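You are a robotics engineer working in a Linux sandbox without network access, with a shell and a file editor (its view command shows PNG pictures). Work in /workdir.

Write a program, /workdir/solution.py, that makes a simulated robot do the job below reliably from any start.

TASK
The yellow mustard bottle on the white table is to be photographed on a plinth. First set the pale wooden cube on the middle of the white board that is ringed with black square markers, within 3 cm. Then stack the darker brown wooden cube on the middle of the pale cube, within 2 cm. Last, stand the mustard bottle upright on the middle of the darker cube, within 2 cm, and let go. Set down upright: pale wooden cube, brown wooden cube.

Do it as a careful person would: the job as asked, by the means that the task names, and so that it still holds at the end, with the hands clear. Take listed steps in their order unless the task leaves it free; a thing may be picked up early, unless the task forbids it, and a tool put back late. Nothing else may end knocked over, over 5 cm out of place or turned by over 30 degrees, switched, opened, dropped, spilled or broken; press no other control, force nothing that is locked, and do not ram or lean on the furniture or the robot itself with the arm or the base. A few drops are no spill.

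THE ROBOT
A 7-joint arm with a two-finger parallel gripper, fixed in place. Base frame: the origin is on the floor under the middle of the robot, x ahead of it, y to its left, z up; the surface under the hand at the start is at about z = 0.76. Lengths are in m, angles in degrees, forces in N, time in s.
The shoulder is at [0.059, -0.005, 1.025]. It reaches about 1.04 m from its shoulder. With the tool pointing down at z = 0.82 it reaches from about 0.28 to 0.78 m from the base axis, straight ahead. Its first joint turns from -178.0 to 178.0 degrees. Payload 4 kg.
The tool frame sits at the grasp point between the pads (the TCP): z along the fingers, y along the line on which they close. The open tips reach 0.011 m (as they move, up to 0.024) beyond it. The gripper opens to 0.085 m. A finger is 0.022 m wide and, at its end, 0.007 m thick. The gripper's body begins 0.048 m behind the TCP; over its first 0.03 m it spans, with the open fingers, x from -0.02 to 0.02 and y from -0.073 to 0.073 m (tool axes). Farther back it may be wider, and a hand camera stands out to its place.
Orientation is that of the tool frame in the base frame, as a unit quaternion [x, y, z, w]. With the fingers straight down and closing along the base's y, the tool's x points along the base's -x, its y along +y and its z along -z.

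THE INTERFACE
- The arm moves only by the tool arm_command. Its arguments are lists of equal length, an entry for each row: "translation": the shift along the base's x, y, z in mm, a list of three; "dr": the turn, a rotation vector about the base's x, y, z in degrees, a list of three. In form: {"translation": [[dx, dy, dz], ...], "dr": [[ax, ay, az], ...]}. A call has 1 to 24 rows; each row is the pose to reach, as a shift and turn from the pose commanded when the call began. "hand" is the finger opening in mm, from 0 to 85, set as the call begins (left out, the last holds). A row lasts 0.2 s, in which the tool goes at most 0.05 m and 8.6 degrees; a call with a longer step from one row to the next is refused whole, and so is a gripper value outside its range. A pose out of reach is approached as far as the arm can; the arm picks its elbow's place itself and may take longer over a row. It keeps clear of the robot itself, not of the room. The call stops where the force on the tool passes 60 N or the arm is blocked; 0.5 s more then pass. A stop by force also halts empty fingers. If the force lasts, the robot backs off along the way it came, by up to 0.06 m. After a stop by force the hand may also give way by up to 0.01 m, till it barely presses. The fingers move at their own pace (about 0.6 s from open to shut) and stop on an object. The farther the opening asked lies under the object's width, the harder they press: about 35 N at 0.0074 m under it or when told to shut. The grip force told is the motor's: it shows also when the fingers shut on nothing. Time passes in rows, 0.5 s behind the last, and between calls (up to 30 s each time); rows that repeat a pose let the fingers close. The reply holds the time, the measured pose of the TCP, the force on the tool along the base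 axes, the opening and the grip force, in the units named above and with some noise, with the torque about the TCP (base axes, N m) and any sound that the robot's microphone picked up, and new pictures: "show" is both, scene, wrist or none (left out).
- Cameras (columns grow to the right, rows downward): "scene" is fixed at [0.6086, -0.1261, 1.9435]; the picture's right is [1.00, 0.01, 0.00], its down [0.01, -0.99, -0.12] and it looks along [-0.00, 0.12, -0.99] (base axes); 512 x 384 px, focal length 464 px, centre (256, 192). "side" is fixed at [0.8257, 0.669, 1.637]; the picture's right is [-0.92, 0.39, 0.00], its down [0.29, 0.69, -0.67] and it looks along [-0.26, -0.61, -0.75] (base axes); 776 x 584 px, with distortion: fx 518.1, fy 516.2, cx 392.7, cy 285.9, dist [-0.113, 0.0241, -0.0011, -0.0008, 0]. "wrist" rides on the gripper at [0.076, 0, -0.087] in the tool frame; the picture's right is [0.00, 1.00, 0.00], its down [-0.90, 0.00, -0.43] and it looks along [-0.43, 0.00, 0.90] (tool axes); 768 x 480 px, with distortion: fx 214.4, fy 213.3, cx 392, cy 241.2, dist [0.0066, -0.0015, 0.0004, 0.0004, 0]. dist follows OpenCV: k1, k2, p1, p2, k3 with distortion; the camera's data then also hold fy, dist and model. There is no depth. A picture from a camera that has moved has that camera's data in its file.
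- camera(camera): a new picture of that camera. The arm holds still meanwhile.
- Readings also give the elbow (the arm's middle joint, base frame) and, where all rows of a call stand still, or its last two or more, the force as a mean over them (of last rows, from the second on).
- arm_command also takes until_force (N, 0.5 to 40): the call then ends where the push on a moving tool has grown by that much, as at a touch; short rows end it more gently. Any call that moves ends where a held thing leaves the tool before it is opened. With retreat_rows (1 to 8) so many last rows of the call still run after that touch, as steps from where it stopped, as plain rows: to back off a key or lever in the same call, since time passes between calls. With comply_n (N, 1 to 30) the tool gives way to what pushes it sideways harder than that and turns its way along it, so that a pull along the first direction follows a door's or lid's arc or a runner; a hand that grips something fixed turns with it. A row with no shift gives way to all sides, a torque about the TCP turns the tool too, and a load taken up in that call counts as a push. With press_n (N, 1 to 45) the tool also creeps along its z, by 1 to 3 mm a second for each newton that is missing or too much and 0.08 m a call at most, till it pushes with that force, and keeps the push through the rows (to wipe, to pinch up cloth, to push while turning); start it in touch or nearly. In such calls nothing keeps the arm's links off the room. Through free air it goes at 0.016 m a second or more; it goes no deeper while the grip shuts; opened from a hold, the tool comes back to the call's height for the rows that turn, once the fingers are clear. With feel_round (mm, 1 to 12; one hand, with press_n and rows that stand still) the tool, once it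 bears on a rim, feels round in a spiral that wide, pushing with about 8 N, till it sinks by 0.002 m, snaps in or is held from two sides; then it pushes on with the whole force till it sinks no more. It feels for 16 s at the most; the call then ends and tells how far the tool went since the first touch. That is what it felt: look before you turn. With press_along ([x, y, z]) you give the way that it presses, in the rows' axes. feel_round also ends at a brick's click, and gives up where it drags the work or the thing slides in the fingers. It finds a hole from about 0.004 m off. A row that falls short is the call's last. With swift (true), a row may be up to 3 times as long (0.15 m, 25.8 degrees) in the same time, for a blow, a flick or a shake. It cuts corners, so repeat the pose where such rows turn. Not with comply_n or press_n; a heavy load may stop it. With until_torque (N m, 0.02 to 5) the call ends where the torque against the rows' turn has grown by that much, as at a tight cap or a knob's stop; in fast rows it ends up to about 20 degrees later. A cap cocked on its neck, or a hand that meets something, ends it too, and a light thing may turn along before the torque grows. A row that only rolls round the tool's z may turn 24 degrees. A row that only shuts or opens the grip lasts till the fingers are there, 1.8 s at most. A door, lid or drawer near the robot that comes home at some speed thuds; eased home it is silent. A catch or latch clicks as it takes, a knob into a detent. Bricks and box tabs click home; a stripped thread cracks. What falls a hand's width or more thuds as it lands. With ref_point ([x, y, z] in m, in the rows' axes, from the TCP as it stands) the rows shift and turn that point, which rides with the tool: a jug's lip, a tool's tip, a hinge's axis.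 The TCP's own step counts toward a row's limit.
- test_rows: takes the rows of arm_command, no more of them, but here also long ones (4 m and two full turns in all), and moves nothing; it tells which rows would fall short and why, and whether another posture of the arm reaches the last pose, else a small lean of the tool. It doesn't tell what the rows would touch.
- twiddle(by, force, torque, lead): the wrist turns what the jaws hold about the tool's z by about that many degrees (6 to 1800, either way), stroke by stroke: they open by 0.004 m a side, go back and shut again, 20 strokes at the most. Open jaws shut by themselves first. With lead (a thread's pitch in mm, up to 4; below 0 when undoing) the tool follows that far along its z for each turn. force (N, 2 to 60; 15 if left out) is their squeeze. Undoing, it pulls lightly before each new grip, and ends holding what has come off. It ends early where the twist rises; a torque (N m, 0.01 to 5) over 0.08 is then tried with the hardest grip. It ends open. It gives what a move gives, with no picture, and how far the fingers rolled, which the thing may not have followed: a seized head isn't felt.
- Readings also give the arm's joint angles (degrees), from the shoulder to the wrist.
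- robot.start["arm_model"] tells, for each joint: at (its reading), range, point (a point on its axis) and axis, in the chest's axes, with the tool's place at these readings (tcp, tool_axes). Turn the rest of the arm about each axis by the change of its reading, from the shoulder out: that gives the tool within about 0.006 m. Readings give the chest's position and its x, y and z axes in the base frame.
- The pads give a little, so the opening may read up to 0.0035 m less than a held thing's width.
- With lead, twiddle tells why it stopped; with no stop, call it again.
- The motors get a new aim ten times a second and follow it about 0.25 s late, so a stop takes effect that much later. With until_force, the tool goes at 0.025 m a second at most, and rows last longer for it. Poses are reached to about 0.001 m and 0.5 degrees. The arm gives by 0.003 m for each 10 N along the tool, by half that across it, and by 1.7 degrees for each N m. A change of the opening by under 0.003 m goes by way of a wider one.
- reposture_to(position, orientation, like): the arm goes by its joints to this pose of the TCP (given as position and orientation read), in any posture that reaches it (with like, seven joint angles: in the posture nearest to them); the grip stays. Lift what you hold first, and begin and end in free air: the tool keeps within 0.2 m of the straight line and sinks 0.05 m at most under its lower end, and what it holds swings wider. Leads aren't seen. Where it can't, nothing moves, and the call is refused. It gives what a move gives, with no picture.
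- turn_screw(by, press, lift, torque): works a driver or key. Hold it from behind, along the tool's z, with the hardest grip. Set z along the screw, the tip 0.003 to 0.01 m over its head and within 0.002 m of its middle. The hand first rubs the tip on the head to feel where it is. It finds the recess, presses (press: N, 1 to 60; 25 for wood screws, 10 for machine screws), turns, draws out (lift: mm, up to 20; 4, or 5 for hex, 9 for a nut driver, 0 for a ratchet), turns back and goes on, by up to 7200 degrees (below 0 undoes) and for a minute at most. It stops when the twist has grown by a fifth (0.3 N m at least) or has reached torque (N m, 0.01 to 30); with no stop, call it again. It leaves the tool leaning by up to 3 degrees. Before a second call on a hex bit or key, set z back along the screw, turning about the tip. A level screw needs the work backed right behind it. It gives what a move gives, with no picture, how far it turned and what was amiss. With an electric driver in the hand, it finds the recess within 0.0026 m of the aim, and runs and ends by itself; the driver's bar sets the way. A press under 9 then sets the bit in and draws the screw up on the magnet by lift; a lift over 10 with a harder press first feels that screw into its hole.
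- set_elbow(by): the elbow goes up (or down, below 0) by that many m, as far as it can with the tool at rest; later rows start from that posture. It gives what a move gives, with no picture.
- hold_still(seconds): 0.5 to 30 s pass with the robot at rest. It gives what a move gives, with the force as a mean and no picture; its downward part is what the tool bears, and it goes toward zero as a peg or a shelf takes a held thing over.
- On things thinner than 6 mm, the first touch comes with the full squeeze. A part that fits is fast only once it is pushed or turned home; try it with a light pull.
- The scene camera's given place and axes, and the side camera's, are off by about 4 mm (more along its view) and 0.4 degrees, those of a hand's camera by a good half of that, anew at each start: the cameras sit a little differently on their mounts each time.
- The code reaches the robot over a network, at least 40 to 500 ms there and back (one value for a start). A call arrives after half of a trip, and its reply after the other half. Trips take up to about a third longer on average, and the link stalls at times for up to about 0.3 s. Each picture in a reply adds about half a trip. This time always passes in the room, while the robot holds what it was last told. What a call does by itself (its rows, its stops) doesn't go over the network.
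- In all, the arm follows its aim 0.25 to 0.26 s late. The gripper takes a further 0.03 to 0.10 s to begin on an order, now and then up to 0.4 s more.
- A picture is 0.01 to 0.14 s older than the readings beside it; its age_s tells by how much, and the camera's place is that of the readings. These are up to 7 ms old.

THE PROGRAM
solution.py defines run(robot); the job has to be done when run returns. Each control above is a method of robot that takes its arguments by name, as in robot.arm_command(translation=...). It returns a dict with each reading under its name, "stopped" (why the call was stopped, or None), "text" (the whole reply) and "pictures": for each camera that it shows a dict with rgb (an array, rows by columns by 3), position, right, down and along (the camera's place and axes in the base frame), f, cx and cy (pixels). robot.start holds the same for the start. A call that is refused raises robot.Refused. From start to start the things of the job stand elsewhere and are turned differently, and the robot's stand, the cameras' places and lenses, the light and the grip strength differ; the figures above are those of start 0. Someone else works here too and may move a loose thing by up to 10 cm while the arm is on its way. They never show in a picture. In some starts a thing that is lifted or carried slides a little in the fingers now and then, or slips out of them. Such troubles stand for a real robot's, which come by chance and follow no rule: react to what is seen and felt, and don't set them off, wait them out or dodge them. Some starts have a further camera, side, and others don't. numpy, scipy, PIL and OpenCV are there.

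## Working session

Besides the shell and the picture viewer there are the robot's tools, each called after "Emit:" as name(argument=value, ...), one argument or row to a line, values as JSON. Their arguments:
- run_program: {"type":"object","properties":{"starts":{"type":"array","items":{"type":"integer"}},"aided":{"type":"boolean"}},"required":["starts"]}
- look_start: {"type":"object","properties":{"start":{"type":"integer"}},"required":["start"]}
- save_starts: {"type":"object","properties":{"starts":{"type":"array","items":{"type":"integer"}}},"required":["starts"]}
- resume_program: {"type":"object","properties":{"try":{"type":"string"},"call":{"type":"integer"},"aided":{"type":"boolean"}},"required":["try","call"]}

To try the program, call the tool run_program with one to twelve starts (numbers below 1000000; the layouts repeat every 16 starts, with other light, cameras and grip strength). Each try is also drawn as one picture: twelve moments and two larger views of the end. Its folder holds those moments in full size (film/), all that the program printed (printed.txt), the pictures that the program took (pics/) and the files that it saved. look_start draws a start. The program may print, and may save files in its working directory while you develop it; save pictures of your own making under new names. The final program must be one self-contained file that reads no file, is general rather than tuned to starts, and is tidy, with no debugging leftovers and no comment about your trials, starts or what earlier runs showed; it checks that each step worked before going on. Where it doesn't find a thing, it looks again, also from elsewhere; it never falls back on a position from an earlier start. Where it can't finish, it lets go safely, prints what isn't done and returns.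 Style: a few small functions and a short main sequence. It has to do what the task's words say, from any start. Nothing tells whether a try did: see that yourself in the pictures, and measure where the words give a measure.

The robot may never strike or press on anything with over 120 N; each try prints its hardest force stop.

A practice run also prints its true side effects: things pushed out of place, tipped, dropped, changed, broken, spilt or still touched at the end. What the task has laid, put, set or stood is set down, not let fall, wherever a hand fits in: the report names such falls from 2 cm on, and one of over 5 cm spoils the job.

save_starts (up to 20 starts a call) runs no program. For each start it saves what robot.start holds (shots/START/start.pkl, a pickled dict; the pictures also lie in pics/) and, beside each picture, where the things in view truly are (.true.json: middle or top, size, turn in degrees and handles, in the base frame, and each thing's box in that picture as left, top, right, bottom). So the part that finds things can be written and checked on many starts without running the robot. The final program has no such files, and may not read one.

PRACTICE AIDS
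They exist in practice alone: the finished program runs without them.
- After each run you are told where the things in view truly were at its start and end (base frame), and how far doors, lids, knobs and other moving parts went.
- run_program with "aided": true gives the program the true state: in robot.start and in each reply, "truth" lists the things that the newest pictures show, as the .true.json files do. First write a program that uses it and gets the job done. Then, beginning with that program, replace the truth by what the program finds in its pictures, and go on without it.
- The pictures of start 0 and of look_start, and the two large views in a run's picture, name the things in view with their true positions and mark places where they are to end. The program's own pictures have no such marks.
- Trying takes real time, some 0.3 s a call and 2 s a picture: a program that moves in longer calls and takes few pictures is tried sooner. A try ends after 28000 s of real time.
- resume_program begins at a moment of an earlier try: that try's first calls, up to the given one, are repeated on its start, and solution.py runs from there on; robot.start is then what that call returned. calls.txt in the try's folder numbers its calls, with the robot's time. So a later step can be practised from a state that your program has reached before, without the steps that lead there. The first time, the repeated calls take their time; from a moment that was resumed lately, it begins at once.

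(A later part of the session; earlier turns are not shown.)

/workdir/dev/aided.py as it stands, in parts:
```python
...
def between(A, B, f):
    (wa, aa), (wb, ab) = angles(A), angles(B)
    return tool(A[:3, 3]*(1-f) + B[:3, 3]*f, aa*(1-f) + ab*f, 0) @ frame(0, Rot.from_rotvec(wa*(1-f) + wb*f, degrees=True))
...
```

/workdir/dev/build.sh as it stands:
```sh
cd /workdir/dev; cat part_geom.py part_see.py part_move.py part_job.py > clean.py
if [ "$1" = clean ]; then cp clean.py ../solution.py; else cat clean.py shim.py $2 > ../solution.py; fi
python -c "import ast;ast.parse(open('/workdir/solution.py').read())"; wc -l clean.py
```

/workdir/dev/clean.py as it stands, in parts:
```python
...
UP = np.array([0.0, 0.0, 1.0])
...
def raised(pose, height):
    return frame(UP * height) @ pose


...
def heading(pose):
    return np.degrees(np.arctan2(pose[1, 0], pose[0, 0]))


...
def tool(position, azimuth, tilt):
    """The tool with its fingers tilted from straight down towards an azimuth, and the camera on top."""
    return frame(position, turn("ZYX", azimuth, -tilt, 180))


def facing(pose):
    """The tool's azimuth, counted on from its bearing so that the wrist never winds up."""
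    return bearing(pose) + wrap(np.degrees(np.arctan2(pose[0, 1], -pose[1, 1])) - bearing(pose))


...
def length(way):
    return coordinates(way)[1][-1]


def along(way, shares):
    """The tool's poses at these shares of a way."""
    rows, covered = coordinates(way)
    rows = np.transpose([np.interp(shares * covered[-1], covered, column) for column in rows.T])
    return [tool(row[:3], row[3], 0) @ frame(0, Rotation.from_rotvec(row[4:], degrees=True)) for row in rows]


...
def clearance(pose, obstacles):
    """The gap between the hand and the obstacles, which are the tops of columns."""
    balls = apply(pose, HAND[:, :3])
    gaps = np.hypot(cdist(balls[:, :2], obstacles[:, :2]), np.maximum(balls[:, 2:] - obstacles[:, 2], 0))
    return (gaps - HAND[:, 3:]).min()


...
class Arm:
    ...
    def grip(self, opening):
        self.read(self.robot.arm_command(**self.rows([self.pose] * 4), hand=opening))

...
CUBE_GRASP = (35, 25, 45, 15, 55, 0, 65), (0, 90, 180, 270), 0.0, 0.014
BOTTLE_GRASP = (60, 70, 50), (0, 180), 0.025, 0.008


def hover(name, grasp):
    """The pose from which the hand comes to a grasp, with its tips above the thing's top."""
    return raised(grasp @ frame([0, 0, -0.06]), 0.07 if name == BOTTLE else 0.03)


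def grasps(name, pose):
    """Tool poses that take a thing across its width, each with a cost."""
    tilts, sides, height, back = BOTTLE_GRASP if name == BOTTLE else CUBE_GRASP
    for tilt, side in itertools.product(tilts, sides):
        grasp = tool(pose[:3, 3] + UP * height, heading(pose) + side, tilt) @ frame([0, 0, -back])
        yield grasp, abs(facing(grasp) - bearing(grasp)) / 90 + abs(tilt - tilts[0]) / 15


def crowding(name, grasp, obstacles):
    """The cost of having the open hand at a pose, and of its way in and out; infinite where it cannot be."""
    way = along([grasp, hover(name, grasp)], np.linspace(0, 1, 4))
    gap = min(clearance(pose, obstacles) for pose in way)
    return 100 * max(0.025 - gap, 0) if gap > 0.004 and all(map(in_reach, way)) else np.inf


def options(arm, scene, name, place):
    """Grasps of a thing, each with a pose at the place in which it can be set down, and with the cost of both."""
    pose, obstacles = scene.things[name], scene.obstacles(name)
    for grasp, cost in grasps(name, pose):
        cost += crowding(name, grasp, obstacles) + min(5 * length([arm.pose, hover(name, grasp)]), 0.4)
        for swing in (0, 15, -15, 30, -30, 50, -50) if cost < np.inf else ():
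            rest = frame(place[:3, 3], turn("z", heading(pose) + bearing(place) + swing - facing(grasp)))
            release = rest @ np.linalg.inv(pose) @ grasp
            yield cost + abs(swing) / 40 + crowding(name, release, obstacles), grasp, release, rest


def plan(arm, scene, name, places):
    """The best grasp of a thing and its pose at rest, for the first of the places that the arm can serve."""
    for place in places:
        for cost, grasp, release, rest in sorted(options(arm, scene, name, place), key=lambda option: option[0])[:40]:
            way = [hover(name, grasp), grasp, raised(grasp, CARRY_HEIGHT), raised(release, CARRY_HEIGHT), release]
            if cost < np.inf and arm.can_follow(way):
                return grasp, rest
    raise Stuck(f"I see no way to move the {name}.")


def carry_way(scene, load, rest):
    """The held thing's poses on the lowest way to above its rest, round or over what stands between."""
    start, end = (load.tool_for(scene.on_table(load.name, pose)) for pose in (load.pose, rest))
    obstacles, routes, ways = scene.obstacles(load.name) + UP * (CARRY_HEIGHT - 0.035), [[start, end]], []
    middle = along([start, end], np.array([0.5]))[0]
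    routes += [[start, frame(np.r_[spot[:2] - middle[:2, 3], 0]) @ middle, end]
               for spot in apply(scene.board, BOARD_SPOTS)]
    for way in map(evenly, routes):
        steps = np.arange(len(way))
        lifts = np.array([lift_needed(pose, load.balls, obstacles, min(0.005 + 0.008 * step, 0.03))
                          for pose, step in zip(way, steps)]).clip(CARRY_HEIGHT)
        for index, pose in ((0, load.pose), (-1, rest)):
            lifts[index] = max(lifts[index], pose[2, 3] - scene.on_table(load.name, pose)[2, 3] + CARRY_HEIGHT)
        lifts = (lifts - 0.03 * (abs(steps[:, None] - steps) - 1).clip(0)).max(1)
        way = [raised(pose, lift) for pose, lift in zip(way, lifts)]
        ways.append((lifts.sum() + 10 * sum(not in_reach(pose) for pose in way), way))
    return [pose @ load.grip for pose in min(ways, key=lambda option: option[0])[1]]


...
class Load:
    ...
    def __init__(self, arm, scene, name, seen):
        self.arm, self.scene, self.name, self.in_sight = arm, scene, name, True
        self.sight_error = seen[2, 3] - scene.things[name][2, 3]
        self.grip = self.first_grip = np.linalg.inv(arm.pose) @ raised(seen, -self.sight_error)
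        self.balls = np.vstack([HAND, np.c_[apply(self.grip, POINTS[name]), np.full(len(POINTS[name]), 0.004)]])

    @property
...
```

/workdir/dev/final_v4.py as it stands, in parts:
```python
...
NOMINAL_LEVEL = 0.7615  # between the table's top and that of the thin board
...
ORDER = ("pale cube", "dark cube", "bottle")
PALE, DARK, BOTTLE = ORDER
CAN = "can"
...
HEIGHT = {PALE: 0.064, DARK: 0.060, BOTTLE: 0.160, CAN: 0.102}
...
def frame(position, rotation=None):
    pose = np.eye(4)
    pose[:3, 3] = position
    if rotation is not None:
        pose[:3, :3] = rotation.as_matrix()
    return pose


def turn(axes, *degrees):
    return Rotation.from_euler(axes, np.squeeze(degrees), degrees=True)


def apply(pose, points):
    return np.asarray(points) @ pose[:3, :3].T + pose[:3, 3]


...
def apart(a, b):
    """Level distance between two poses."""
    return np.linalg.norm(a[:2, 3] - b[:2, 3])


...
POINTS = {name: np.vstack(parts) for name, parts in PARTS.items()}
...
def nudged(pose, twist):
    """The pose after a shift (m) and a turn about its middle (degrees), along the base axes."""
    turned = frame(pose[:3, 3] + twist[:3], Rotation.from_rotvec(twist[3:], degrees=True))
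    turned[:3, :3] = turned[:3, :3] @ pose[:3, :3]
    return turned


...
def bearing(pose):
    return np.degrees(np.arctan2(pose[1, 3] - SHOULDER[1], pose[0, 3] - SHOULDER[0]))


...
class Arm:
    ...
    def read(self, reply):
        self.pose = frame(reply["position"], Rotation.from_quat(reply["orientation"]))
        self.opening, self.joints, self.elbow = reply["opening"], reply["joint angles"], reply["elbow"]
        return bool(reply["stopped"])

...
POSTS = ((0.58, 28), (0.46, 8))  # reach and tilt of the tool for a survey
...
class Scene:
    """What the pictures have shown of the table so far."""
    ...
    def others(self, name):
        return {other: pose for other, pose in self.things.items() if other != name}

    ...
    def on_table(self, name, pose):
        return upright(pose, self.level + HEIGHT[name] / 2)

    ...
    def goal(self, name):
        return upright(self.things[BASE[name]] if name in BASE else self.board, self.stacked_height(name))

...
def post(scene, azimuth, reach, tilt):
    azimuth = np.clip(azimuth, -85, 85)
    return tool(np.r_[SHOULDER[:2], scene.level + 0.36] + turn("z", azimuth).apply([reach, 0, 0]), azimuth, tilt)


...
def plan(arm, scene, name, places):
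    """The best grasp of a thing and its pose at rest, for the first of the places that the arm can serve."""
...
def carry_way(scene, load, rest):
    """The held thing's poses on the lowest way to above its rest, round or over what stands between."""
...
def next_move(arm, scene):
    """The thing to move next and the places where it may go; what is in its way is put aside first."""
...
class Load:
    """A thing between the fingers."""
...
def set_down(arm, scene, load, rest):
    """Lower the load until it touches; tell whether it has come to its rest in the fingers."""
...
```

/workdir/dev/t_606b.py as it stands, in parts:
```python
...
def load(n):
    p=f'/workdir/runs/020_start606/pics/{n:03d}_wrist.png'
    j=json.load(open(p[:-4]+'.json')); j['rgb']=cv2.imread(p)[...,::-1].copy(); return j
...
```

Emit:
run_program(
  starts=[704,705,706,707,708,709,710,711,712,713,714,715],
  aided=false,
)

```text
start 704: the program ran to its end; ended at 234 s after 117 calls; force stops 0; side effects: none; picture: runs/025_start704/film.png
truly, at the start (base frame, m): pale wooden cube middle [0.455, 0.167, 0.792], turned -118.0 degrees; marker board top [0.869, -0.011, 0.763], turned -2.0 degrees; dark wooden cube middle [0.449, -0.262, 0.79], turned -98.0 degrees; mustard bottle middle [0.814, 0.178, 0.843], turned 0.0 degrees
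truly, at the end (base frame, m): pale wooden cube middle [0.871, -0.011, 0.795], turned 179.0 degrees; marker board top [0.869, -0.011, 0.763], turned -2.0 degrees; dark wooden cube middle [0.874, -0.008, 0.857], turned -91.0 degrees; mustard bottle middle [0.872, -0.007, 0.967], turned 0.0 degrees; nozzle cap middle [0.872, -0.007, 1.056], turned 0.0 degrees; soup can middle [0.504, 0.3, 0.811], turned 0.0 degrees
The bottle stands on the two cubes in the middle of the board.

start 705: the program ran to its end; ended at 231 s after 146 calls; force stops 0; side effects: none; picture: runs/025_start705/film.png
truly, at the start (base frame, m): pale wooden cube middle [0.354, 0.167, 0.792], turned 167.0 degrees; marker board top [0.728, 0.411, 0.763], turned 43.0 degrees; dark wooden cube middle [0.656, -0.069, 0.79], turned 67.0 degrees; mustard bottle middle [0.527, 0.641, 0.843], turned 45.0 degrees; soup can middle [0.25, 0.373, 0.811], turned 45.0 degrees; nozzle cap middle [0.527, 0.641, 0.932], turned 45.0 degrees
truly, at the end (base frame, m): pale wooden cube middle [0.728, 0.41, 0.795], turned 121.0 degrees; marker board top [0.728, 0.411, 0.763], turned 43.0 degrees; dark wooden cube middle [0.729, 0.412, 0.857], turned 122.0 degrees; mustard bottle middle [0.729, 0.414, 0.967], turned 31.0 degrees; nozzle cap middle [0.729, 0.414, 1.056], turned 31.0 degrees; soup can middle [0.25, 0.373, 0.811], turned 45.0 degrees
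truly, parts that move: scale power button slides from 0 (shut) to 2 (open) mm: -0 at the start, -0 to -0 on the way, -0 at the end
The bottle stands on the two cubes in the middle of the board.

start 706: the program ran to its end; ended at 197 s after 113 calls; force stops 0; side effects: none; picture: runs/025_start706/film.png
truly, at the start (base frame, m): pale wooden cube middle [0.372, 0.274, 0.792], turned -64.0 degrees; marker board top [0.845, -0.011, 0.763], turned -2.0 degrees; dark wooden cube middle [0.535, -0.179, 0.79], turned 84.0 degrees; mustard bottle middle [0.782, 0.147, 0.843], turned 0.0 degrees
truly, at the end (base frame, m): pale wooden cube middle [0.845, -0.012, 0.795], turned -91.0 degrees; marker board top [0.845, -0.011, 0.763], turned -2.0 degrees; dark wooden cube middle [0.846, -0.01, 0.857], turned 89.0 degrees; mustard bottle middle [0.845, -0.008, 0.967], turned -1.0 degrees; nozzle cap middle [0.845, -0.008, 1.056], turned -1.0 degrees; soup can middle [0.48, 0.3, 0.811], turned 0.0 degrees
The bottle stands on the two cubes in the middle of the board.

start 707: the program ran to its end; ended at 276 s after 172 calls; force stops 0; side effects: none; picture: runs/025_start707/film.png
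truly, at the start (base frame, m): pale wooden cube middle [0.299, 0.279, 0.792], turned 118.0 degrees; marker board top [0.237, 0.755, 0.763], turned 88.0 degrees; dark wooden cube middle [0.351, 0.456, 0.79], turned 142.0 degrees; mustard bottle middle [0.036, 0.835, 0.843], turned 90.0 degrees; soup can middle [-0.075, 0.39, 0.811], turned 90.0 degrees; nozzle cap middle [0.036, 0.835, 0.932], turned 90.0 degrees
truly, at the end (base frame, m): pale wooden cube middle [0.233, 0.758, 0.795], turned 77.0 degrees; marker board top [0.237, 0.755, 0.763], turned 88.0 degrees; dark wooden cube middle [0.231, 0.76, 0.857], turned 167.0 degrees; mustard bottle middle [0.236, 0.758, 0.967], turned 80.0 degrees; nozzle cap middle [0.236, 0.758, 1.056], turned 80.0 degrees; soup can middle [-0.075, 0.39, 0.811], turned 90.0 degrees
The dark cube slipped out of the fingers.
The bottle stands on the two cubes in the middle of the board.

start 708: the program ran to its end; ended at 249 s after 150 calls; force stops 0; side effects: none; picture: runs/025_start708/film.png
truly, at the start (base frame, m): pale wooden cube middle [0.31, -0.027, 0.792], turned 16.0 degrees; marker board top [0.83, -0.111, 0.763], turned -2.0 degrees; dark wooden cube middle [0.339, -0.167, 0.79], turned 128.0 degrees; mustard bottle middle [0.688, 0.213, 0.843], turned 0.0 degrees; soup can middle [0.466, 0.2, 0.811], turned 0.0 degrees; nozzle cap middle [0.688, 0.213, 0.932], turned 0.0 degrees
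truly, at the end (base frame, m): pale wooden cube middle [0.831, -0.11, 0.795], turned -98.0 degrees; marker board top [0.83, -0.111, 0.763], turned -2.0 degrees; dark wooden cube middle [0.832, -0.11, 0.857], turned 82.0 degrees; mustard bottle middle [0.832, -0.111, 0.967], turned -11.0 degrees; nozzle cap middle [0.832, -0.111, 1.056], turned -11.0 degrees; soup can middle [0.466, 0.2, 0.811], turned 0.0 degrees
The dark cube slipped out of the fingers.
The bottle stands on the two cubes in the middle of the board.

start 709: the program ran to its end; ended at 192 s after 130 calls; force stops 0; side effects: none; picture: runs/025_start709/film.png
truly, at the start (base frame, m): pale wooden cube middle [0.351, 0.072, 0.792], turned -156.0 degrees; marker board top [0.755, -0.099, 0.763], turned -2.0 degrees; dark wooden cube middle [0.448, -0.016, 0.79], turned -57.0 degrees; mustard bottle middle [0.721, 0.082, 0.843], turned 0.0 degrees; nozzle cap middle [0.721, 0.082, 0.932], turned 0.0 degrees; marker board middle [0.755, -0.099, 0.761], turned -2.0 degrees; soup can middle [0.39, 0.212, 0.811], turned 0.0 degrees
truly, at the end (base frame, m): pale wooden cube middle [0.755, -0.102, 0.795], turned 82.0 degrees; marker board top [0.755, -0.099, 0.763], turned -2.0 degrees; dark wooden cube middle [0.757, -0.102, 0.857], turned -8.0 degrees; mustard bottle middle [0.757, -0.103, 0.967], turned -9.0 degrees; nozzle cap middle [0.757, -0.103, 1.056], turned -9.0 degrees; marker board middle [0.755, -0.099, 0.761], turned -2.0 degrees; soup can middle [0.39, 0.212, 0.811], turned 0.0 degrees
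The bottle stands on the two cubes in the middle of the board.

start 710: the program ran to its end; ended at 216 s after 129 calls; force stops 0; side effects: none; picture: runs/025_start710/film.png
truly, at the start (base frame, m): pale wooden cube middle [0.429, 0.048, 0.792], turned 32.0 degrees; marker board top [0.834, -0.111, 0.763], turned -2.0 degrees; dark wooden cube middle [0.497, -0.467, 0.79], turned -141.0 degrees; mustard bottle middle [0.612, 0.277, 0.84], turned 0.0 degrees; nozzle cap middle [0.612, 0.277, 0.929], turned 0.0 degrees; soup can middle [0.47, 0.2, 0.811], turned 0.0 degrees
truly, at the end (base frame, m): pale wooden cube middle [0.834, -0.112, 0.795], turned 82.0 degrees; marker board top [0.834, -0.111, 0.763], turned -2.0 degrees; dark wooden cube middle [0.835, -0.11, 0.857], turned -98.0 degrees; mustard bottle middle [0.835, -0.11, 0.967], turned -11.0 degrees; nozzle cap middle [0.835, -0.11, 1.056], turned -11.0 degrees; soup can middle [0.47, 0.2, 0.811], turned 0.0 degrees
truly, parts that move: scale power button slides from 0 (shut) to 2 (open) mm: -0 at the start, -0 to -0 on the way, -0 at the end
The bottle stands on the two cubes in the middle of the board.

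start 711: the program ran to its end; ended at 191 s after 120 calls; force stops 0; side effects: none; picture: runs/025_start711/film.png
truly, at the start (base frame, m): pale wooden cube middle [0.25, 0.25, 0.792], turned -100.0 degrees; marker board top [0.61, 0.528, 0.763], turned 43.0 degrees; dark wooden cube middle [0.5, 0.085, 0.79], turned 117.0 degrees; mustard bottle middle [0.515, 0.631, 0.843], turned 45.0 degrees; soup can middle [0.132, 0.491, 0.811], turned 45.0 degrees
truly, at the end (base frame, m): pale wooden cube middle [0.612, 0.532, 0.795], turned -46.0 degrees; marker board top [0.61, 0.528, 0.763], turned 43.0 degrees; dark wooden cube middle [0.615, 0.534, 0.857], turned 134.0 degrees; mustard bottle middle [0.618, 0.535, 0.967], turned 44.0 degrees; nozzle cap middle [0.618, 0.535, 1.056], turned 44.0 degrees; soup can middle [0.132, 0.491, 0.811], turned 45.0 degrees
The bottle stands on the two cubes in the middle of the board.

start 712: the program ran to its end; ended at 214 s after 131 calls; force stops 0; side effects: none; picture: runs/025_start712/film.png
truly, at the start (base frame, m): pale wooden cube middle [0.073, 0.639, 0.792], turned 171.0 degrees; marker board top [0.443, 0.696, 0.763], turned 43.0 degrees; dark wooden cube middle [0.373, 0.222, 0.79], turned -21.0 degrees; mustard bottle middle [0.301, 0.754, 0.843], turned 45.0 degrees; nozzle cap middle [0.301, 0.754, 0.932], turned 45.0 degrees; soup can middle [-0.036, 0.658, 0.811], turned 45.0 degrees
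truly, at the end (base frame, m): pale wooden cube middle [0.443, 0.695, 0.795], turned 151.0 degrees; marker board top [0.443, 0.696, 0.763], turned 43.0 degrees; dark wooden cube middle [0.443, 0.699, 0.857], turned 61.0 degrees; mustard bottle middle [0.443, 0.7, 0.967], turned 61.0 degrees; nozzle cap middle [0.443, 0.7, 1.056], turned 61.0 degrees
The bottle stands on the two cubes in the middle of the board.

start 713: the program ran to its end; ended at 235 s after 135 calls; force stops 0; side effects: none; picture: runs/025_start713/film.png
truly, at the start (base frame, m): pale wooden cube middle [0.246, 0.395, 0.792], turned -88.0 degrees; marker board top [0.554, 0.584, 0.763], turned 43.0 degrees; dark wooden cube middle [0.297, 0.222, 0.79], turned -175.0 degrees; mustard bottle middle [0.483, 0.728, 0.843], turned 45.0 degrees; soup can middle [0.076, 0.547, 0.811], turned 45.0 degrees
truly, at the end (base frame, m): pale wooden cube middle [0.556, 0.585, 0.795], turned -130.0 degrees; marker board top [0.554, 0.584, 0.763], turned 43.0 degrees; dark wooden cube middle [0.555, 0.589, 0.857], turned -40.0 degrees; mustard bottle middle [0.557, 0.587, 0.967], turned 50.0 degrees; nozzle cap middle [0.557, 0.587, 1.056], turned 50.0 degrees
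The bottle stands on the two cubes in the middle of the board.

start 714: the program ran to its end; ended at 251 s after 129 calls; force stops 0; side effects: none; picture: runs/025_start714/film.png
truly, at the start (base frame, m): pale wooden cube middle [0.265, 0.269, 0.792], turned -133.0 degrees; marker board top [0.664, 0.474, 0.763], turned 43.0 degrees; dark wooden cube middle [0.582, -0.012, 0.79], turned -44.0 degrees; mustard bottle middle [0.51, 0.75, 0.843], turned 45.0 degrees; soup can middle [0.186, 0.436, 0.811], turned 45.0 degrees; marker board middle [0.664, 0.474, 0.761], turned 43.0 degrees
truly, at the end (base frame, m): pale wooden cube middle [0.665, 0.474, 0.795], turned 128.0 degrees; marker board top [0.664, 0.474, 0.763], turned 43.0 degrees; dark wooden cube middle [0.666, 0.476, 0.857], turned 38.0 degrees; mustard bottle middle [0.667, 0.475, 0.967], turned 38.0 degrees; nozzle cap middle [0.667, 0.475, 1.056], turned 38.0 degrees; soup can middle [0.186, 0.436, 0.811], turned 45.0 degrees
truly, parts that move: scale power button slides from 0 (shut) to 2 (open) mm: -0 at the start, -0 to -0 on the way, -0 at the end; kitchen scale tare button slides from 0 (shut) to 2 (open) mm: -0 at the start, -0 to -0 on the way, -0 at the end
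The bottle stands on the two cubes in the middle of the board.

start 715: the program ran to its end; ended at 285 s after 155 calls; force stops 0; side effects: none; picture: runs/025_start715/film.png
truly, at the start (base frame, m): pale wooden cube middle [0.043, 0.569, 0.792], turned -160.0 degrees; marker board top [0.41, 0.728, 0.763], turned 43.0 degrees; dark wooden cube middle [0.47, 0.254, 0.79], turned -153.0 degrees; mustard bottle middle [0.269, 0.725, 0.843], turned 45.0 degrees; nozzle cap middle [0.269, 0.725, 0.932], turned 45.0 degrees
truly, at the end (base frame, m): pale wooden cube middle [0.412, 0.731, 0.795], turned 170.0 degrees; marker board top [0.41, 0.728, 0.763], turned 43.0 degrees; dark wooden cube middle [0.413, 0.733, 0.857], turned -115.0 degrees; mustard bottle middle [0.416, 0.733, 0.967], turned 65.0 degrees; nozzle cap middle [0.416, 0.733, 1.056], turned 65.0 degrees
The bottle stands on the two cubes in the middle of the board.
```

Emit:
run_program(
  starts=[716,717,718,719,720,721,722,723,724,725,726,727],
  aided=false,
)

```text
start 716: the program ran to its end; ended at 222 s after 117 calls; force stops 0; side effects: none; picture: runs/026_start716/film.png
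truly, at the start (base frame, m): pale wooden cube middle [0.464, 0.236, 0.792], turned 66.0 degrees; marker board top [0.707, 0.431, 0.763], turned 43.0 degrees; dark wooden cube middle [0.602, 0.067, 0.79], turned 75.0 degrees; mustard bottle middle [0.367, 0.496, 0.843], turned 45.0 degrees; nozzle cap middle [0.367, 0.496, 0.932], turned 45.0 degrees; soup can middle [0.228, 0.394, 0.811], turned 45.0 degrees
truly, at the end (base frame, m): pale wooden cube middle [0.709, 0.432, 0.795], turned 34.0 degrees; marker board top [0.707, 0.431, 0.763], turned 43.0 degrees; dark wooden cube middle [0.71, 0.435, 0.857], turned 124.0 degrees; mustard bottle middle [0.712, 0.435, 0.967], turned 33.0 degrees; nozzle cap middle [0.712, 0.435, 1.056], turned 33.0 degrees; soup can middle [0.228, 0.394, 0.811], turned 45.0 degrees
The bottle stands on the two cubes in the middle of the board.

start 717: the program ran to its end; ended at 247 s after 129 calls; force stops 0; side effects: none; picture: runs/026_start717/film.png
truly, at the start (base frame, m): pale wooden cube middle [0.311, 0.537, 0.792], turned 58.0 degrees; marker board top [0.675, 0.588, 0.763], turned 43.0 degrees; dark wooden cube middle [0.506, 0.194, 0.79], turned -133.0 degrees; mustard bottle middle [0.416, 0.732, 0.843], turned 45.0 degrees; soup can middle [0.197, 0.55, 0.811], turned 45.0 degrees
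truly, at the end (base frame, m): pale wooden cube middle [0.675, 0.59, 0.795], turned -46.0 degrees; marker board top [0.675, 0.588, 0.763], turned 43.0 degrees; dark wooden cube middle [0.677, 0.595, 0.857], turned -136.0 degrees; mustard bottle middle [0.675, 0.596, 0.967], turned 46.0 degrees; nozzle cap middle [0.675, 0.596, 1.056], turned 46.0 degrees; soup can middle [0.197, 0.55, 0.811], turned 45.0 degrees
The bottle stands on the two cubes in the middle of the board.

start 718: the program ran to its end; ended at 216 s after 117 calls; force stops 0; side effects: none; picture: runs/026_start718/film.png
truly, at the start (base frame, m): pale wooden cube middle [0.278, 0.097, 0.792], turned 115.0 degrees; marker board top [0.847, -0.011, 0.763], turned -2.0 degrees; dark wooden cube middle [0.516, -0.054, 0.79], turned -147.0 degrees; mustard bottle middle [0.694, 0.081, 0.843], turned 0.0 degrees
truly, at the end (base frame, m): pale wooden cube middle [0.847, -0.012, 0.795], turned 179.0 degrees; marker board top [0.847, -0.011, 0.763], turned -2.0 degrees; dark wooden cube middle [0.85, -0.012, 0.857], turned 179.0 degrees; mustard bottle middle [0.845, -0.011, 0.967], turned -2.0 degrees; nozzle cap middle [0.845, -0.011, 1.056], turned -2.0 degrees; soup can middle [0.483, 0.3, 0.811], turned 0.0 degrees
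The bottle stands on the two cubes in the middle of the board.

start 719: the program ran to its end; ended at 196 s after 120 calls; force stops 0; side effects: none; picture: runs/026_start719/film.png
truly, at the start (base frame, m): pale wooden cube middle [0.366, 0.261, 0.792], turned -145.0 degrees; marker board top [0.518, 0.62, 0.763], turned 43.0 degrees; dark wooden cube middle [0.505, 0.16, 0.79], turned 180.0 degrees; mustard bottle middle [0.318, 0.561, 0.843], turned 45.0 degrees; nozzle cap middle [0.318, 0.561, 0.932], turned 45.0 degrees
truly, at the end (base frame, m): pale wooden cube middle [0.519, 0.623, 0.795], turned 144.0 degrees; marker board top [0.518, 0.62, 0.763], turned 43.0 degrees; dark wooden cube middle [0.52, 0.627, 0.857], turned -126.0 degrees; mustard bottle middle [0.524, 0.63, 0.967], turned 54.0 degrees; nozzle cap middle [0.524, 0.63, 1.056], turned 54.0 degrees
The bottle stands on the two cubes in the middle of the board.

start 720: the program ran to its end; ended at 229 s after 117 calls; force stops 0; side effects: none; picture: runs/026_start720/film.png
truly, at the start (base frame, m): pale wooden cube middle [0.455, 0.167, 0.792], turned -118.0 degrees; marker board top [0.869, -0.011, 0.763], turned -2.0 degrees; dark wooden cube middle [0.449, -0.262, 0.79], turned -98.0 degrees; mustard bottle middle [0.814, 0.178, 0.843], turned 0.0 degrees; soup can middle [0.504, 0.3, 0.811], turned 0.0 degrees; nozzle cap middle [0.814, 0.178, 0.932], turned 0.0 degrees
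truly, at the end (base frame, m): pale wooden cube middle [0.87, -0.011, 0.795], turned 179.0 degrees; marker board top [0.869, -0.011, 0.763], turned -2.0 degrees; dark wooden cube middle [0.873, -0.01, 0.857], turned -91.0 degrees; mustard bottle middle [0.872, -0.01, 0.967], turned -1.0 degrees; nozzle cap middle [0.872, -0.01, 1.056], turned -1.0 degrees; soup can middle [0.504, 0.3, 0.811], turned 0.0 degrees
The bottle stands on the two cubes in the middle of the board.

start 721: the program ran to its end; ended at 205 s after 126 calls; force stops 0; side effects: none; picture: runs/026_start721/film.png
truly, at the start (base frame, m): pale wooden cube middle [0.354, 0.167, 0.792], turned 167.0 degrees; marker board top [0.728, 0.411, 0.763], turned 43.0 degrees; dark wooden cube middle [0.656, -0.069, 0.79], turned 67.0 degrees; mustard bottle middle [0.527, 0.641, 0.843], turned 45.0 degrees
truly, at the end (base frame, m): pale wooden cube middle [0.729, 0.408, 0.795], turned -59.0 degrees; marker board top [0.728, 0.411, 0.763], turned 43.0 degrees; dark wooden cube middle [0.729, 0.41, 0.857], turned 121.0 degrees; mustard bottle middle [0.729, 0.411, 0.967], turned 30.0 degrees; nozzle cap middle [0.729, 0.411, 1.056], turned 30.0 degrees; soup can middle [0.25, 0.373, 0.811], turned 45.0 degrees
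truly, parts that move: scale power button slides from 0 (shut) to 2 (open) mm: -0 at the start, -0 to -0 on the way, -0 at the end; kitchen scale tare button slides from 0 (shut) to 2 (open) mm: -0 at the start, -0 to -0 on the way, -0 at the end
The bottle stands on the two cubes in the middle of the board.

start 722: the program ran to its end; ended at 344 s after 194 calls; force stops 0; side effects: none; picture: runs/026_start722/film.png
truly, at the start (base frame, m): pale wooden cube middle [0.372, 0.274, 0.792], turned -64.0 degrees; marker board top [0.845, -0.011, 0.763], turned -2.0 degrees; dark wooden cube middle [0.535, -0.179, 0.79], turned 84.0 degrees; mustard bottle middle [0.782, 0.147, 0.843], turned 0.0 degrees
truly, at the end (base frame, m): pale wooden cube middle [0.845, -0.013, 0.795], turned -91.0 degrees; marker board top [0.845, -0.011, 0.763], turned -2.0 degrees; dark wooden cube middle [0.847, -0.012, 0.857], turned 89.0 degrees; mustard bottle middle [0.844, -0.01, 0.967], turned -1.0 degrees; nozzle cap middle [0.844, -0.01, 1.056], turned -1.0 degrees; soup can middle [0.48, 0.3, 0.811], turned 0.0 degrees
The dark cube slipped out of the fingers.
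The dark cube slipped out of the fingers.
The bottle stands on the two cubes in the middle of the board.

start 723: the program ran to its end; ended at 239 s after 164 calls; force stops 0; side effects: none; picture: runs/026_start723/film.png
truly, at the start (base frame, m): pale wooden cube middle [0.299, 0.279, 0.792], turned 118.0 degrees; marker board top [0.237, 0.755, 0.763], turned 88.0 degrees; dark wooden cube middle [0.351, 0.456, 0.79], turned 142.0 degrees; mustard bottle middle [0.036, 0.835, 0.843], turned 90.0 degrees; soup can middle [-0.075, 0.39, 0.811], turned 90.0 degrees
truly, at the end (base frame, m): pale wooden cube middle [0.237, 0.758, 0.795], turned 77.0 degrees; marker board top [0.237, 0.755, 0.763], turned 88.0 degrees; dark wooden cube middle [0.236, 0.761, 0.857], turned 167.0 degrees; mustard bottle middle [0.236, 0.763, 0.967], turned 77.0 degrees; nozzle cap middle [0.236, 0.763, 1.056], turned 77.0 degrees; soup can middle [-0.075, 0.39, 0.811], turned 90.0 degrees
The bottle stands on the two cubes in the middle of the board.

start 724: the program ran to its end; ended at 241 s after 126 calls; force stops 0; side effects: none; picture: runs/026_start724/film.png
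truly, at the start (base frame, m): pale wooden cube middle [0.31, -0.027, 0.792], turned 16.0 degrees; marker board top [0.83, -0.111, 0.763], turned -2.0 degrees; dark wooden cube middle [0.339, -0.167, 0.79], turned 128.0 degrees; mustard bottle middle [0.688, 0.213, 0.843], turned 0.0 degrees; soup can middle [0.466, 0.2, 0.811], turned 0.0 degrees; nozzle cap middle [0.688, 0.213, 0.932], turned 0.0 degrees
truly, at the end (base frame, m): pale wooden cube middle [0.831, -0.109, 0.795], turned -98.0 degrees; marker board top [0.83, -0.111, 0.763], turned -2.0 degrees; dark wooden cube middle [0.833, -0.109, 0.857], turned 82.0 degrees; mustard bottle middle [0.832, -0.109, 0.967], turned -8.0 degrees; nozzle cap middle [0.832, -0.109, 1.056], turned -8.0 degrees; soup can middle [0.466, 0.2, 0.811], turned 0.0 degrees
The bottle stands on the two cubes in the middle of the board.

start 725: the program ran to its end; ended at 203 s after 120 calls; force stops 0; side effects: none; picture: runs/026_start725/film.png
truly, at the start (base frame, m): pale wooden cube middle [0.351, 0.072, 0.792], turned -156.0 degrees; marker board top [0.755, -0.099, 0.763], turned -2.0 degrees; dark wooden cube middle [0.448, -0.016, 0.79], turned -57.0 degrees; mustard bottle middle [0.721, 0.082, 0.843], turned 0.0 degrees
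truly, at the end (base frame, m): pale wooden cube middle [0.757, -0.098, 0.795], turned 82.0 degrees; marker board top [0.755, -0.099, 0.763], turned -2.0 degrees; dark wooden cube middle [0.76, -0.099, 0.857], turned -8.0 degrees; mustard bottle middle [0.761, -0.099, 0.967], turned -7.0 degrees; nozzle cap middle [0.761, -0.099, 1.056], turned -7.0 degrees; soup can middle [0.39, 0.212, 0.811], turned 0.0 degrees; marker board middle [0.755, -0.099, 0.761], turned -2.0 degrees
The bottle stands on the two cubes in the middle of the board.

start 726: the program ran to its end; ended at 177 s after 102 calls; force stops 0; side effects: none; picture: runs/026_start726/film.png
truly, at the start (base frame, m): pale wooden cube middle [0.429, 0.048, 0.792], turned 32.0 degrees; marker board top [0.834, -0.111, 0.763], turned -2.0 degrees; dark wooden cube middle [0.497, -0.467, 0.79], turned -141.0 degrees; mustard bottle middle [0.612, 0.277, 0.84], turned 0.0 degrees
truly, at the end (base frame, m): pale wooden cube middle [0.836, -0.111, 0.795], turned 82.0 degrees; marker board top [0.834, -0.111, 0.763], turned -2.0 degrees; dark wooden cube middle [0.782, -0.185, 0.793], turned -111.0 degrees; mustard bottle middle [0.612, 0.277, 0.84], turned 0.0 degrees; nozzle cap middle [0.612, 0.277, 0.929], turned 0.0 degrees; soup can middle [0.47, 0.2, 0.811], turned 0.0 degrees
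truly, parts that move: scale power button slides from 0 (shut) to 2 (open) mm: -0 at the start, -0 to -0 on the way, -0 at the end
The dark cube slipped out of the fingers.
The dark cube slipped out of the fingers.
I see no way to move the dark cube.
Not in place: dark cube, bottle

start 727: the program ran to its end; ended at 332 s after 179 calls; force stops 0; side effects: none; picture: runs/026_start727/film.png
truly, at the start (base frame, m): pale wooden cube middle [0.25, 0.25, 0.792], turned -100.0 degrees; marker board top [0.61, 0.528, 0.763], turned 43.0 degrees; dark wooden cube middle [0.5, 0.086, 0.79], turned 117.0 degrees; mustard bottle middle [0.515, 0.631, 0.843], turned 45.0 degrees; soup can middle [0.132, 0.491, 0.811], turned 45.0 degrees
truly, at the end (base frame, m): pale wooden cube middle [0.611, 0.528, 0.795], turned -136.0 degrees; marker board top [0.61, 0.528, 0.763], turned 43.0 degrees; dark wooden cube middle [0.612, 0.529, 0.857], turned 133.0 degrees; mustard bottle middle [0.614, 0.529, 0.967], turned 44.0 degrees; nozzle cap middle [0.614, 0.529, 1.056], turned 44.0 degrees; soup can middle [0.132, 0.491, 0.811], turned 45.0 degrees
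The pale cube slipped out of the fingers.
The pale cube slipped out of the fingers.
The bottle stands on the two cubes in the middle of the board.
```

View /workdir/runs/026_start726/film.png

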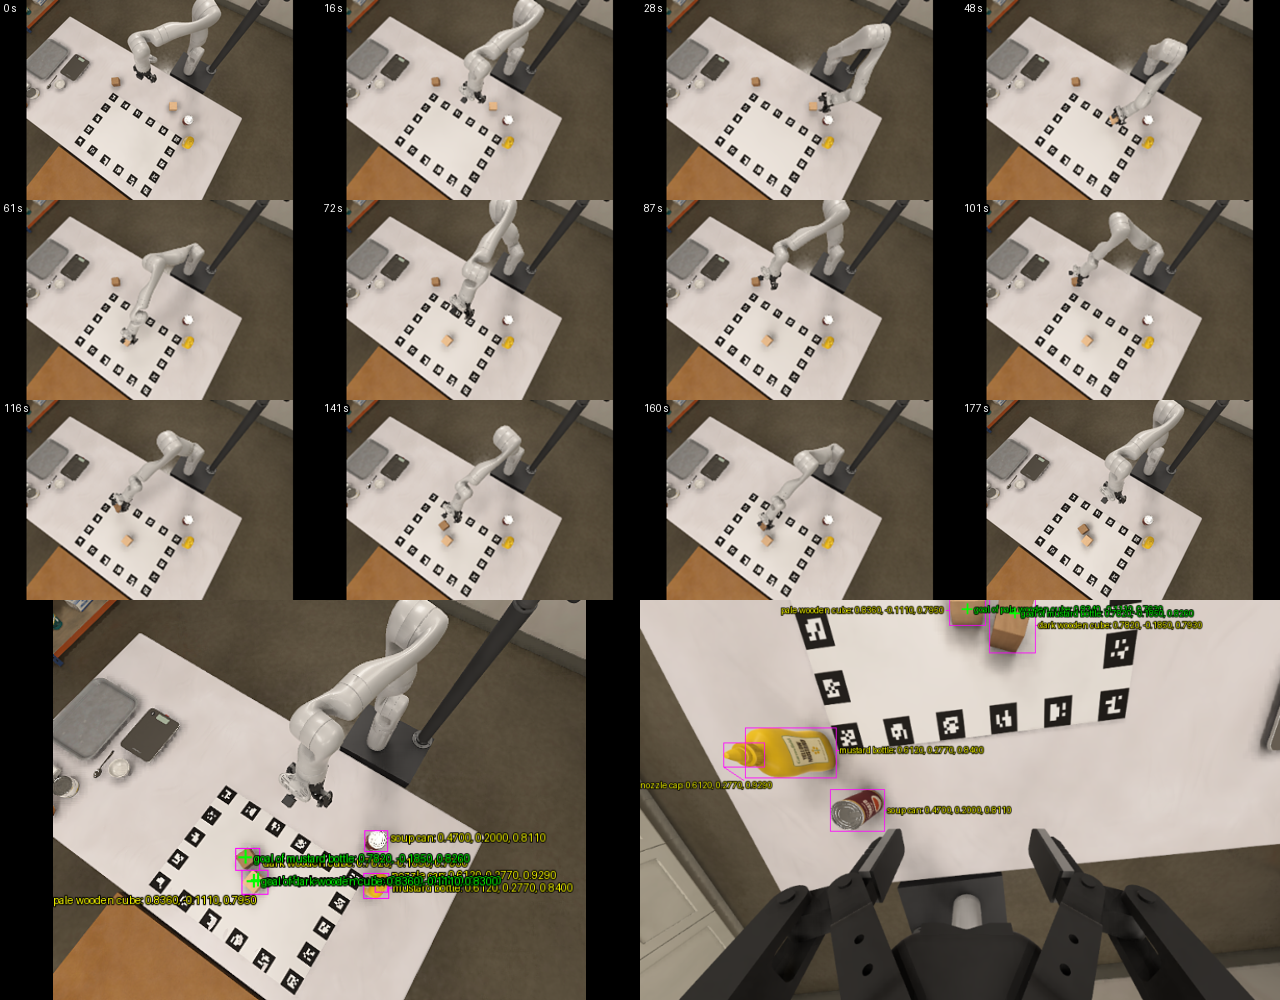

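```bash
cd /workdir; md5sum solution.py dev/final_v4.py; tail -22 runs/026_start726/calls.txt | awk '{printf "%s:%s:%s  ", $1,$2,substr($4,1,6)}'; ls runs/026_start726/pics/*.png | tail -5
```

```text
db15ef6ff759062a8c12462b764b67d3  solution.py
db15ef6ff759062a8c12462b764b67d3  dev/final_v4.py
81:143.1:arm_co  82:143.3:camera  83:144.3:camera  84:145.7:test_r  85:146.9:arm_co  86:149.4:arm_co  87:149.7:camera  88:152.8:arm_co  89:153.0:camera  90:156.3:arm_co  91:156.5:camera  92:159.4:arm_co  93:162.3:arm_co  94:164.4:arm_co  95:167.0:arm_co  96:168.8:arm_co  97:170.6:arm_co  98:172.3:arm_co  99:172.6:camera  100:174.9:arm_co  101:176.6:arm_co  102:176.8:camera  runs/026_start726/pics/108_wrist.png
runs/026_start726/pics/110_wrist.png
runs/026_start726/pics/112_wrist.png
runs/026_start726/pics/122_wrist.png
runs/026_start726/pics/125_wrist.png
```

```bash
cd /workdir && cat > dev/t_drop.py <<'E'
"""For drops anywhere on the carry path: can the thing be fetched again?"""
import sys,os,glob,json
os.environ['OMP_NUM_THREADS']='1'; os.environ['OPENBLAS_NUM_THREADS']='1'
exec(open(sys.argv[1]).read())
from multiprocessing import Pool
N={'pale wooden cube':PALE,'dark wooden cube':DARK,'mustard bottle':BOTTLE,'soup can':CAN}
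LAY={0:((.455,.167,-118),(.869,-.011,-2),(.449,-.262,-98),(.814,.178,0),(.504,.3)),1:((.354,.167,167),(.728,.411,43),(.656,-.069,67),(.527,.641,45),(.25,.373)),
2:((.372,.274,-64),(.845,-.011,-2),(.535,-.179,84),(.782,.147,0),(.48,.3)),3:((.299,.279,118),(.237,.755,88),(.351,.456,142),(.036,.835,90),(-.075,.39)),
4:((.31,-.027,16),(.83,-.111,-2),(.339,-.167,128),(.688,.213,0),(.466,.2)),5:((.351,.072,-156),(.755,-.099,-2),(.448,-.016,-57),(.721,.082,0),(.39,.212)),
6:((.429,.048,32),(.834,-.111,-2),(.497,-.467,-141),(.612,.277,0),(.47,.2)),7:((.25,.25,-100),(.61,.528,43),(.5,.085,117),(.515,.631,45),(.132,.491)),
8:((.073,.639,171),(.443,.696,43),(.373,.222,-21),(.301,.754,45),(-.036,.658)),9:((.246,.395,-88),(.554,.584,43),(.297,.222,-175),(.483,.728,45),(.076,.547)),
10:((.265,.269,-133),(.664,.474,43),(.582,-.012,-44),(.51,.75,45),(.186,.436)),11:((.043,.569,-160),(.41,.728,43),(.47,.254,-153),(.269,.725,45),(-.068,.69)),
12:((.464,.236,66),(.707,.431,43),(.602,.067,75),(.367,.496,45),(.228,.394)),13:((.311,.537,58),(.675,.588,43),(.506,.194,-133),(.416,.732,45),(.197,.55)),
14:((.278,.097,115),(.847,-.011,-2),(.516,-.054,-147),(.694,.081,0),(.483,.3)),15:((.366,.261,-145),(.518,.62,43),(.505,.16,180),(.318,.561,45),(.04,.58))}
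class FakeArm:
    def can_follow(s,way): return True
def make(k):
    p,b,d,m,c=LAY[k]; s=Scene.__new__(Scene); s.level=NOMINAL_LEVEL; s.set_down=set()
    s.board=frame([*b[:2],s.level],turn('z',b[2])); s.ahead=bearing(s.board)
    s.things={n:s.on_table(n,frame([*v[:2],0],turn('z',v[2]))) for n,v in ((PALE,p),(DARK,d),(BOTTLE,m),(CAN,(*c,0)))}
    a=FakeArm(); a.pose=post(s,s.ahead,*POSTS[1]); return a,s
def fetchable(a,s,n):
    try: plan(a,s,*next_move(a,s)); return True
    except Stuck: return False
def touches(s,n):
    hull=lambda o:cv2.convexHull(apply(s.things[o],POINTS[o])[:,:2].astype(np.float32)*1000)
    return any(cv2.intersectConvexConvex(hull(n),hull(o))[0]>0 for o in s.others(n))
def one(k):
    rng=np.random.default_rng(k); a,s=make(k); out=[]
    for n in ORDER:
        home=a.pose; grasp,rest=plan(a,s,n,[s.goal(n)]); a.pose=grasp
        way=carry_way(s,Load(a,s,n,s.things[n]),rest); a.pose=home; bad=tot=0
        for pose in way:
            if min(apart(pose,o) for o in s.others(n).values())>0.14: continue
            for _ in range(3):
                s.things[n]=s.on_table(n,nudged(pose,np.r_[rng.normal(0,.005,2),0,0,0,rng.normal(0,6)]))
                if not touches(s,n): bad+=(not fetchable(a,s,n))/3
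        out.append((len(way),round(bad,1),round(sum(p[2,3]-HEIGHT[n]/2-s.level>0.07 for p in way)),round(max(p[2,3]-HEIGHT[n]/2-s.level for p in way)*100)))
        s.things[n]=rest; s.set_down.add(n)
    return out
if __name__=='__main__':
    a,s=make(6); s.things[PALE]=s.on_table(PALE,frame([.836,-.111,0],turn('z',82))); s.set_down.add(PALE)
    s.things[DARK]=s.on_table(DARK,frame([.782,-.185,0],turn('z',-111))); print('726 fetchable:',fetchable(a,s,DARK))
    with Pool(2) as P: R=np.array(P.map(one,range(16),chunksize=1))
    for i,n in enumerate(ORDER): print(n,'steps',R[:,i,0].sum(),'high',R[:,i,2].sum(),'top',R[:,i,3].max(),'hemmed',R[:,i,1].sum().round(1),R[:,i,1])
E
time timeout 560 python3 dev/t_drop.py dev/final_v4.py
```

```text
726 fetchable: False
pale cube steps 578.0 high 53.0 top 15.0 hemmed 0.0 [0. 0. 0. 0. 0. 0. 0. 0. 0. 0. 0. 0. 0. 0. 0. 0.]
dark cube steps 503.0 high 153.0 top 13.0 hemmed 0.3 [0.  0.  0.  0.  0.  0.  0.  0.  0.  0.  0.3 0.  0.  0.  0.  0. ]
bottle steps 279.0 high 173.0 top 18.0 hemmed 30.7 [3.  2.  2.3 3.3 1.3 2.  1.3 2.7 2.7 3.  3.7 0.7 0.  2.7 0.  0. ]
real	2m9.199s
user	4m1.155s
sys	0m2.828s
```

```bash
cd /workdir && python3 - <<'E'
p='dev/part_job.py'; s=open(p).read()
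s=s.replace('''BOTTLE_GRASP = (60, 70, 50), (0, 180), 0.025, 0.008
''','''BOTTLE_GRASP = (60, 70, 50), (0, 180), 0.025, 0.008
# Shifts of a grasp, to one side and to a shorter bite, that let a finger pass a close neighbour.
SQUEEZES = [frame([0, side, -back]) for back in (0, 0.012) for side in (0, -0.009, 0.009)]
''')
old=s[s.index("def grasps(name, pose):"):s.index("def plan(")]
new='''def crowding(name, grasp, obstacles):
    """The cost of having the open hand at a pose, and of its way in and out; infinite where it cannot be."""
    way = along([grasp, hover(name, grasp)], np.linspace(0, 1, 4))
    gap = min(clearance(pose, obstacles) for pose in way)
    return 100 * max(0.025 - gap, 0) + 5 * (gap < 0.004) if gap > 0 and all(map(in_reach, way)) else np.inf


def grasps(name, pose, obstacles):
    """Tool poses that take a thing across its width, each with a cost."""
    tilts, sides, height, back = BOTTLE_GRASP if name == BOTTLE else CUBE_GRASP
    for tilt, side in itertools.product(tilts, sides):
        plain = tool(pose[:3, 3] + UP * height, heading(pose) + side, tilt) @ frame([0, 0, -back])
        costs = [crowding(name, plain @ shift, obstacles) + 200 * np.linalg.norm(shift[:3, 3]) for shift in SQUEEZES]
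        yield (plain @ SQUEEZES[np.argmin(costs)],
               min(costs) + abs(facing(plain) - bearing(plain)) / 90 + abs(tilt - tilts[0]) / 15)


def options(arm, scene, name, place):
    """Grasps of a thing, each with a pose at the place in which it can be set down, and with the cost of both."""
    pose, obstacles = scene.things[name], scene.obstacles(name)
    for grasp, cost in grasps(name, pose, obstacles):
        cost += min(5 * length([arm.pose, hover(name, grasp)]), 0.4)
        for swing in (0, 15, -15, 30, -30, 50, -50) if cost < np.inf else ():
            rest = frame(place[:3, 3], turn("z", heading(pose) + bearing(place) + swing - facing(grasp)))
            release = rest @ np.linalg.inv(pose) @ grasp
            yield cost + abs(swing) / 40 + crowding(name, release, obstacles), grasp, release, rest


'''
s=s.replace(old,new)
s=s.replace('''        self.grip = self.first_grip = np.linalg.inv(arm.pose) @ raised(seen, -self.sight_error)
''','''        self.grip = self.first_grip = np.linalg.inv(arm.pose) @ raised(seen, -self.sight_error)
        self.grip[1, 3] = 0  # the closing fingers centre it
''')
s=s.replace('''    """The held thing's poses on the lowest way to above its rest, round or over what stands between."""''','''    """The held thing's poses on the way to above its rest: low, and with room for the hand wherever it might fall."""''')
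s=s.replace('''        steps = np.arange(len(way))
''','''        steps, cramped = np.arange(len(way)), sum(clearance(pose, scene.obstacles(load.name)) < 0.01 for pose in way)
''')
s=s.replace("ways.append((lifts.sum() + 10 *","ways.append((lifts.sum() + 0.3 * cramped + 10 *")
open(p,'w').write(s)
E
sh dev/build.sh clean; cp dev/final_v4.py solution.py; awk 'length>120' dev/clean.py
cat > dev/t_near.py <<'E'
import sys
src=open('/workdir/dev/t_drop.py').read().split("def one(k)")[0]; exec(src)
import time
def gap(s,n,o):
    return cdist(*[np.vstack([np.linspace(h[i],h[i-1],12) for i in range(len(h))]) for h in (cv2.convexHull(apply(s.things[x],POINTS[x])[:,:2].astype(np.float32))[:,0] for x in (n,o))]).min()
def one(i):
    rng=np.random.default_rng(i); a,s=make(i%16); n=DARK if i<240 else BOTTLE
    for o in ORDER[:ORDER.index(n)]: s.things[o]=s.goal(o)@frame(0,turn('z',s.ahead-heading(s.goal(o))+rng.normal(0,6))); s.set_down.add(o)
    while True:
        w=np.radians(s.ahead+180+rng.uniform(-110,110)); r=rng.uniform(.06,.12)
        s.things[n]=s.on_table(n,frame(s.board[:3,3]+[r*np.cos(w),r*np.sin(w),0],turn('z',s.ahead+rng.normal(0,15))))
        if not touches(s,n): break
    t=time.process_time(); f=fetchable(a,s,n)
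    return n==BOTTLE,gap(s,n,PALE),f,time.process_time()-t
if __name__=='__main__':
    with Pool(2) as P: R=np.array(P.map(one,range(360)))
    for b in (0,1):
        r=R[R[:,0]==b]; print('bottle' if b else 'dark',[f"{lo*1000:.0f}mm+: {r[(r[:,1]>=lo)&(r[:,1]<lo+.01),2].mean():.2f}" for lo in np.arange(0,.05,.01)],'all %.2f'%r[:,2].mean(),'cpu %.1f'%r[:,3].mean())
E
time python3 dev/t_near.py dev/final_v4.py; time python3 dev/t_near.py dev/clean.py
```

```text
874 clean.py
dark ['0mm+: 0.71', '10mm+: 0.78', '20mm+: 0.86', '30mm+: 0.94', '40mm+: 1.00'] all 0.86 cpu 0.4
bottle ['0mm+: 0.44', '10mm+: 0.48', '20mm+: 0.71', '30mm+: 0.82', '40mm+: 0.88'] all 0.68 cpu 0.1
dark ['0mm+: 0.80', '10mm+: 0.89', '20mm+: 1.00', '30mm+: 1.00', '40mm+: 1.00'] all 0.94 cpu 1.3
bottle ['0mm+: 0.61', '10mm+: 0.72', '20mm+: 0.95', '30mm+: 1.00', '40mm+: 1.00'] all 0.87 cpu 0.3
real	1m6.686s
user	2m5.168s
sys	0m0.149s

real	3m0.807s
user	5m46.979s
sys	0m0.180s
```

```bash
cd /workdir && time timeout 560 python3 dev/t_drop.py dev/clean.py
```

```text
726 fetchable: True
pale cube steps 589.0 high 44.0 top 18.0 hemmed 0.0 [0. 0. 0. 0. 0. 0. 0. 0. 0. 0. 0. 0. 0. 0. 0. 0.]
dark cube steps 531.0 high 155.0 top 13.0 hemmed 0.0 [0. 0. 0. 0. 0. 0. 0. 0. 0. 0. 0. 0. 0. 0. 0. 0.]
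bottle steps 374.0 high 214.0 top 18.0 hemmed 1.0 [0. 0. 0. 0. 0. 0. 0. 0. 0. 1. 0. 0. 0. 0. 0. 0.]
real	6m5.107s
user	11m11.486s
sys	0m3.375s
```

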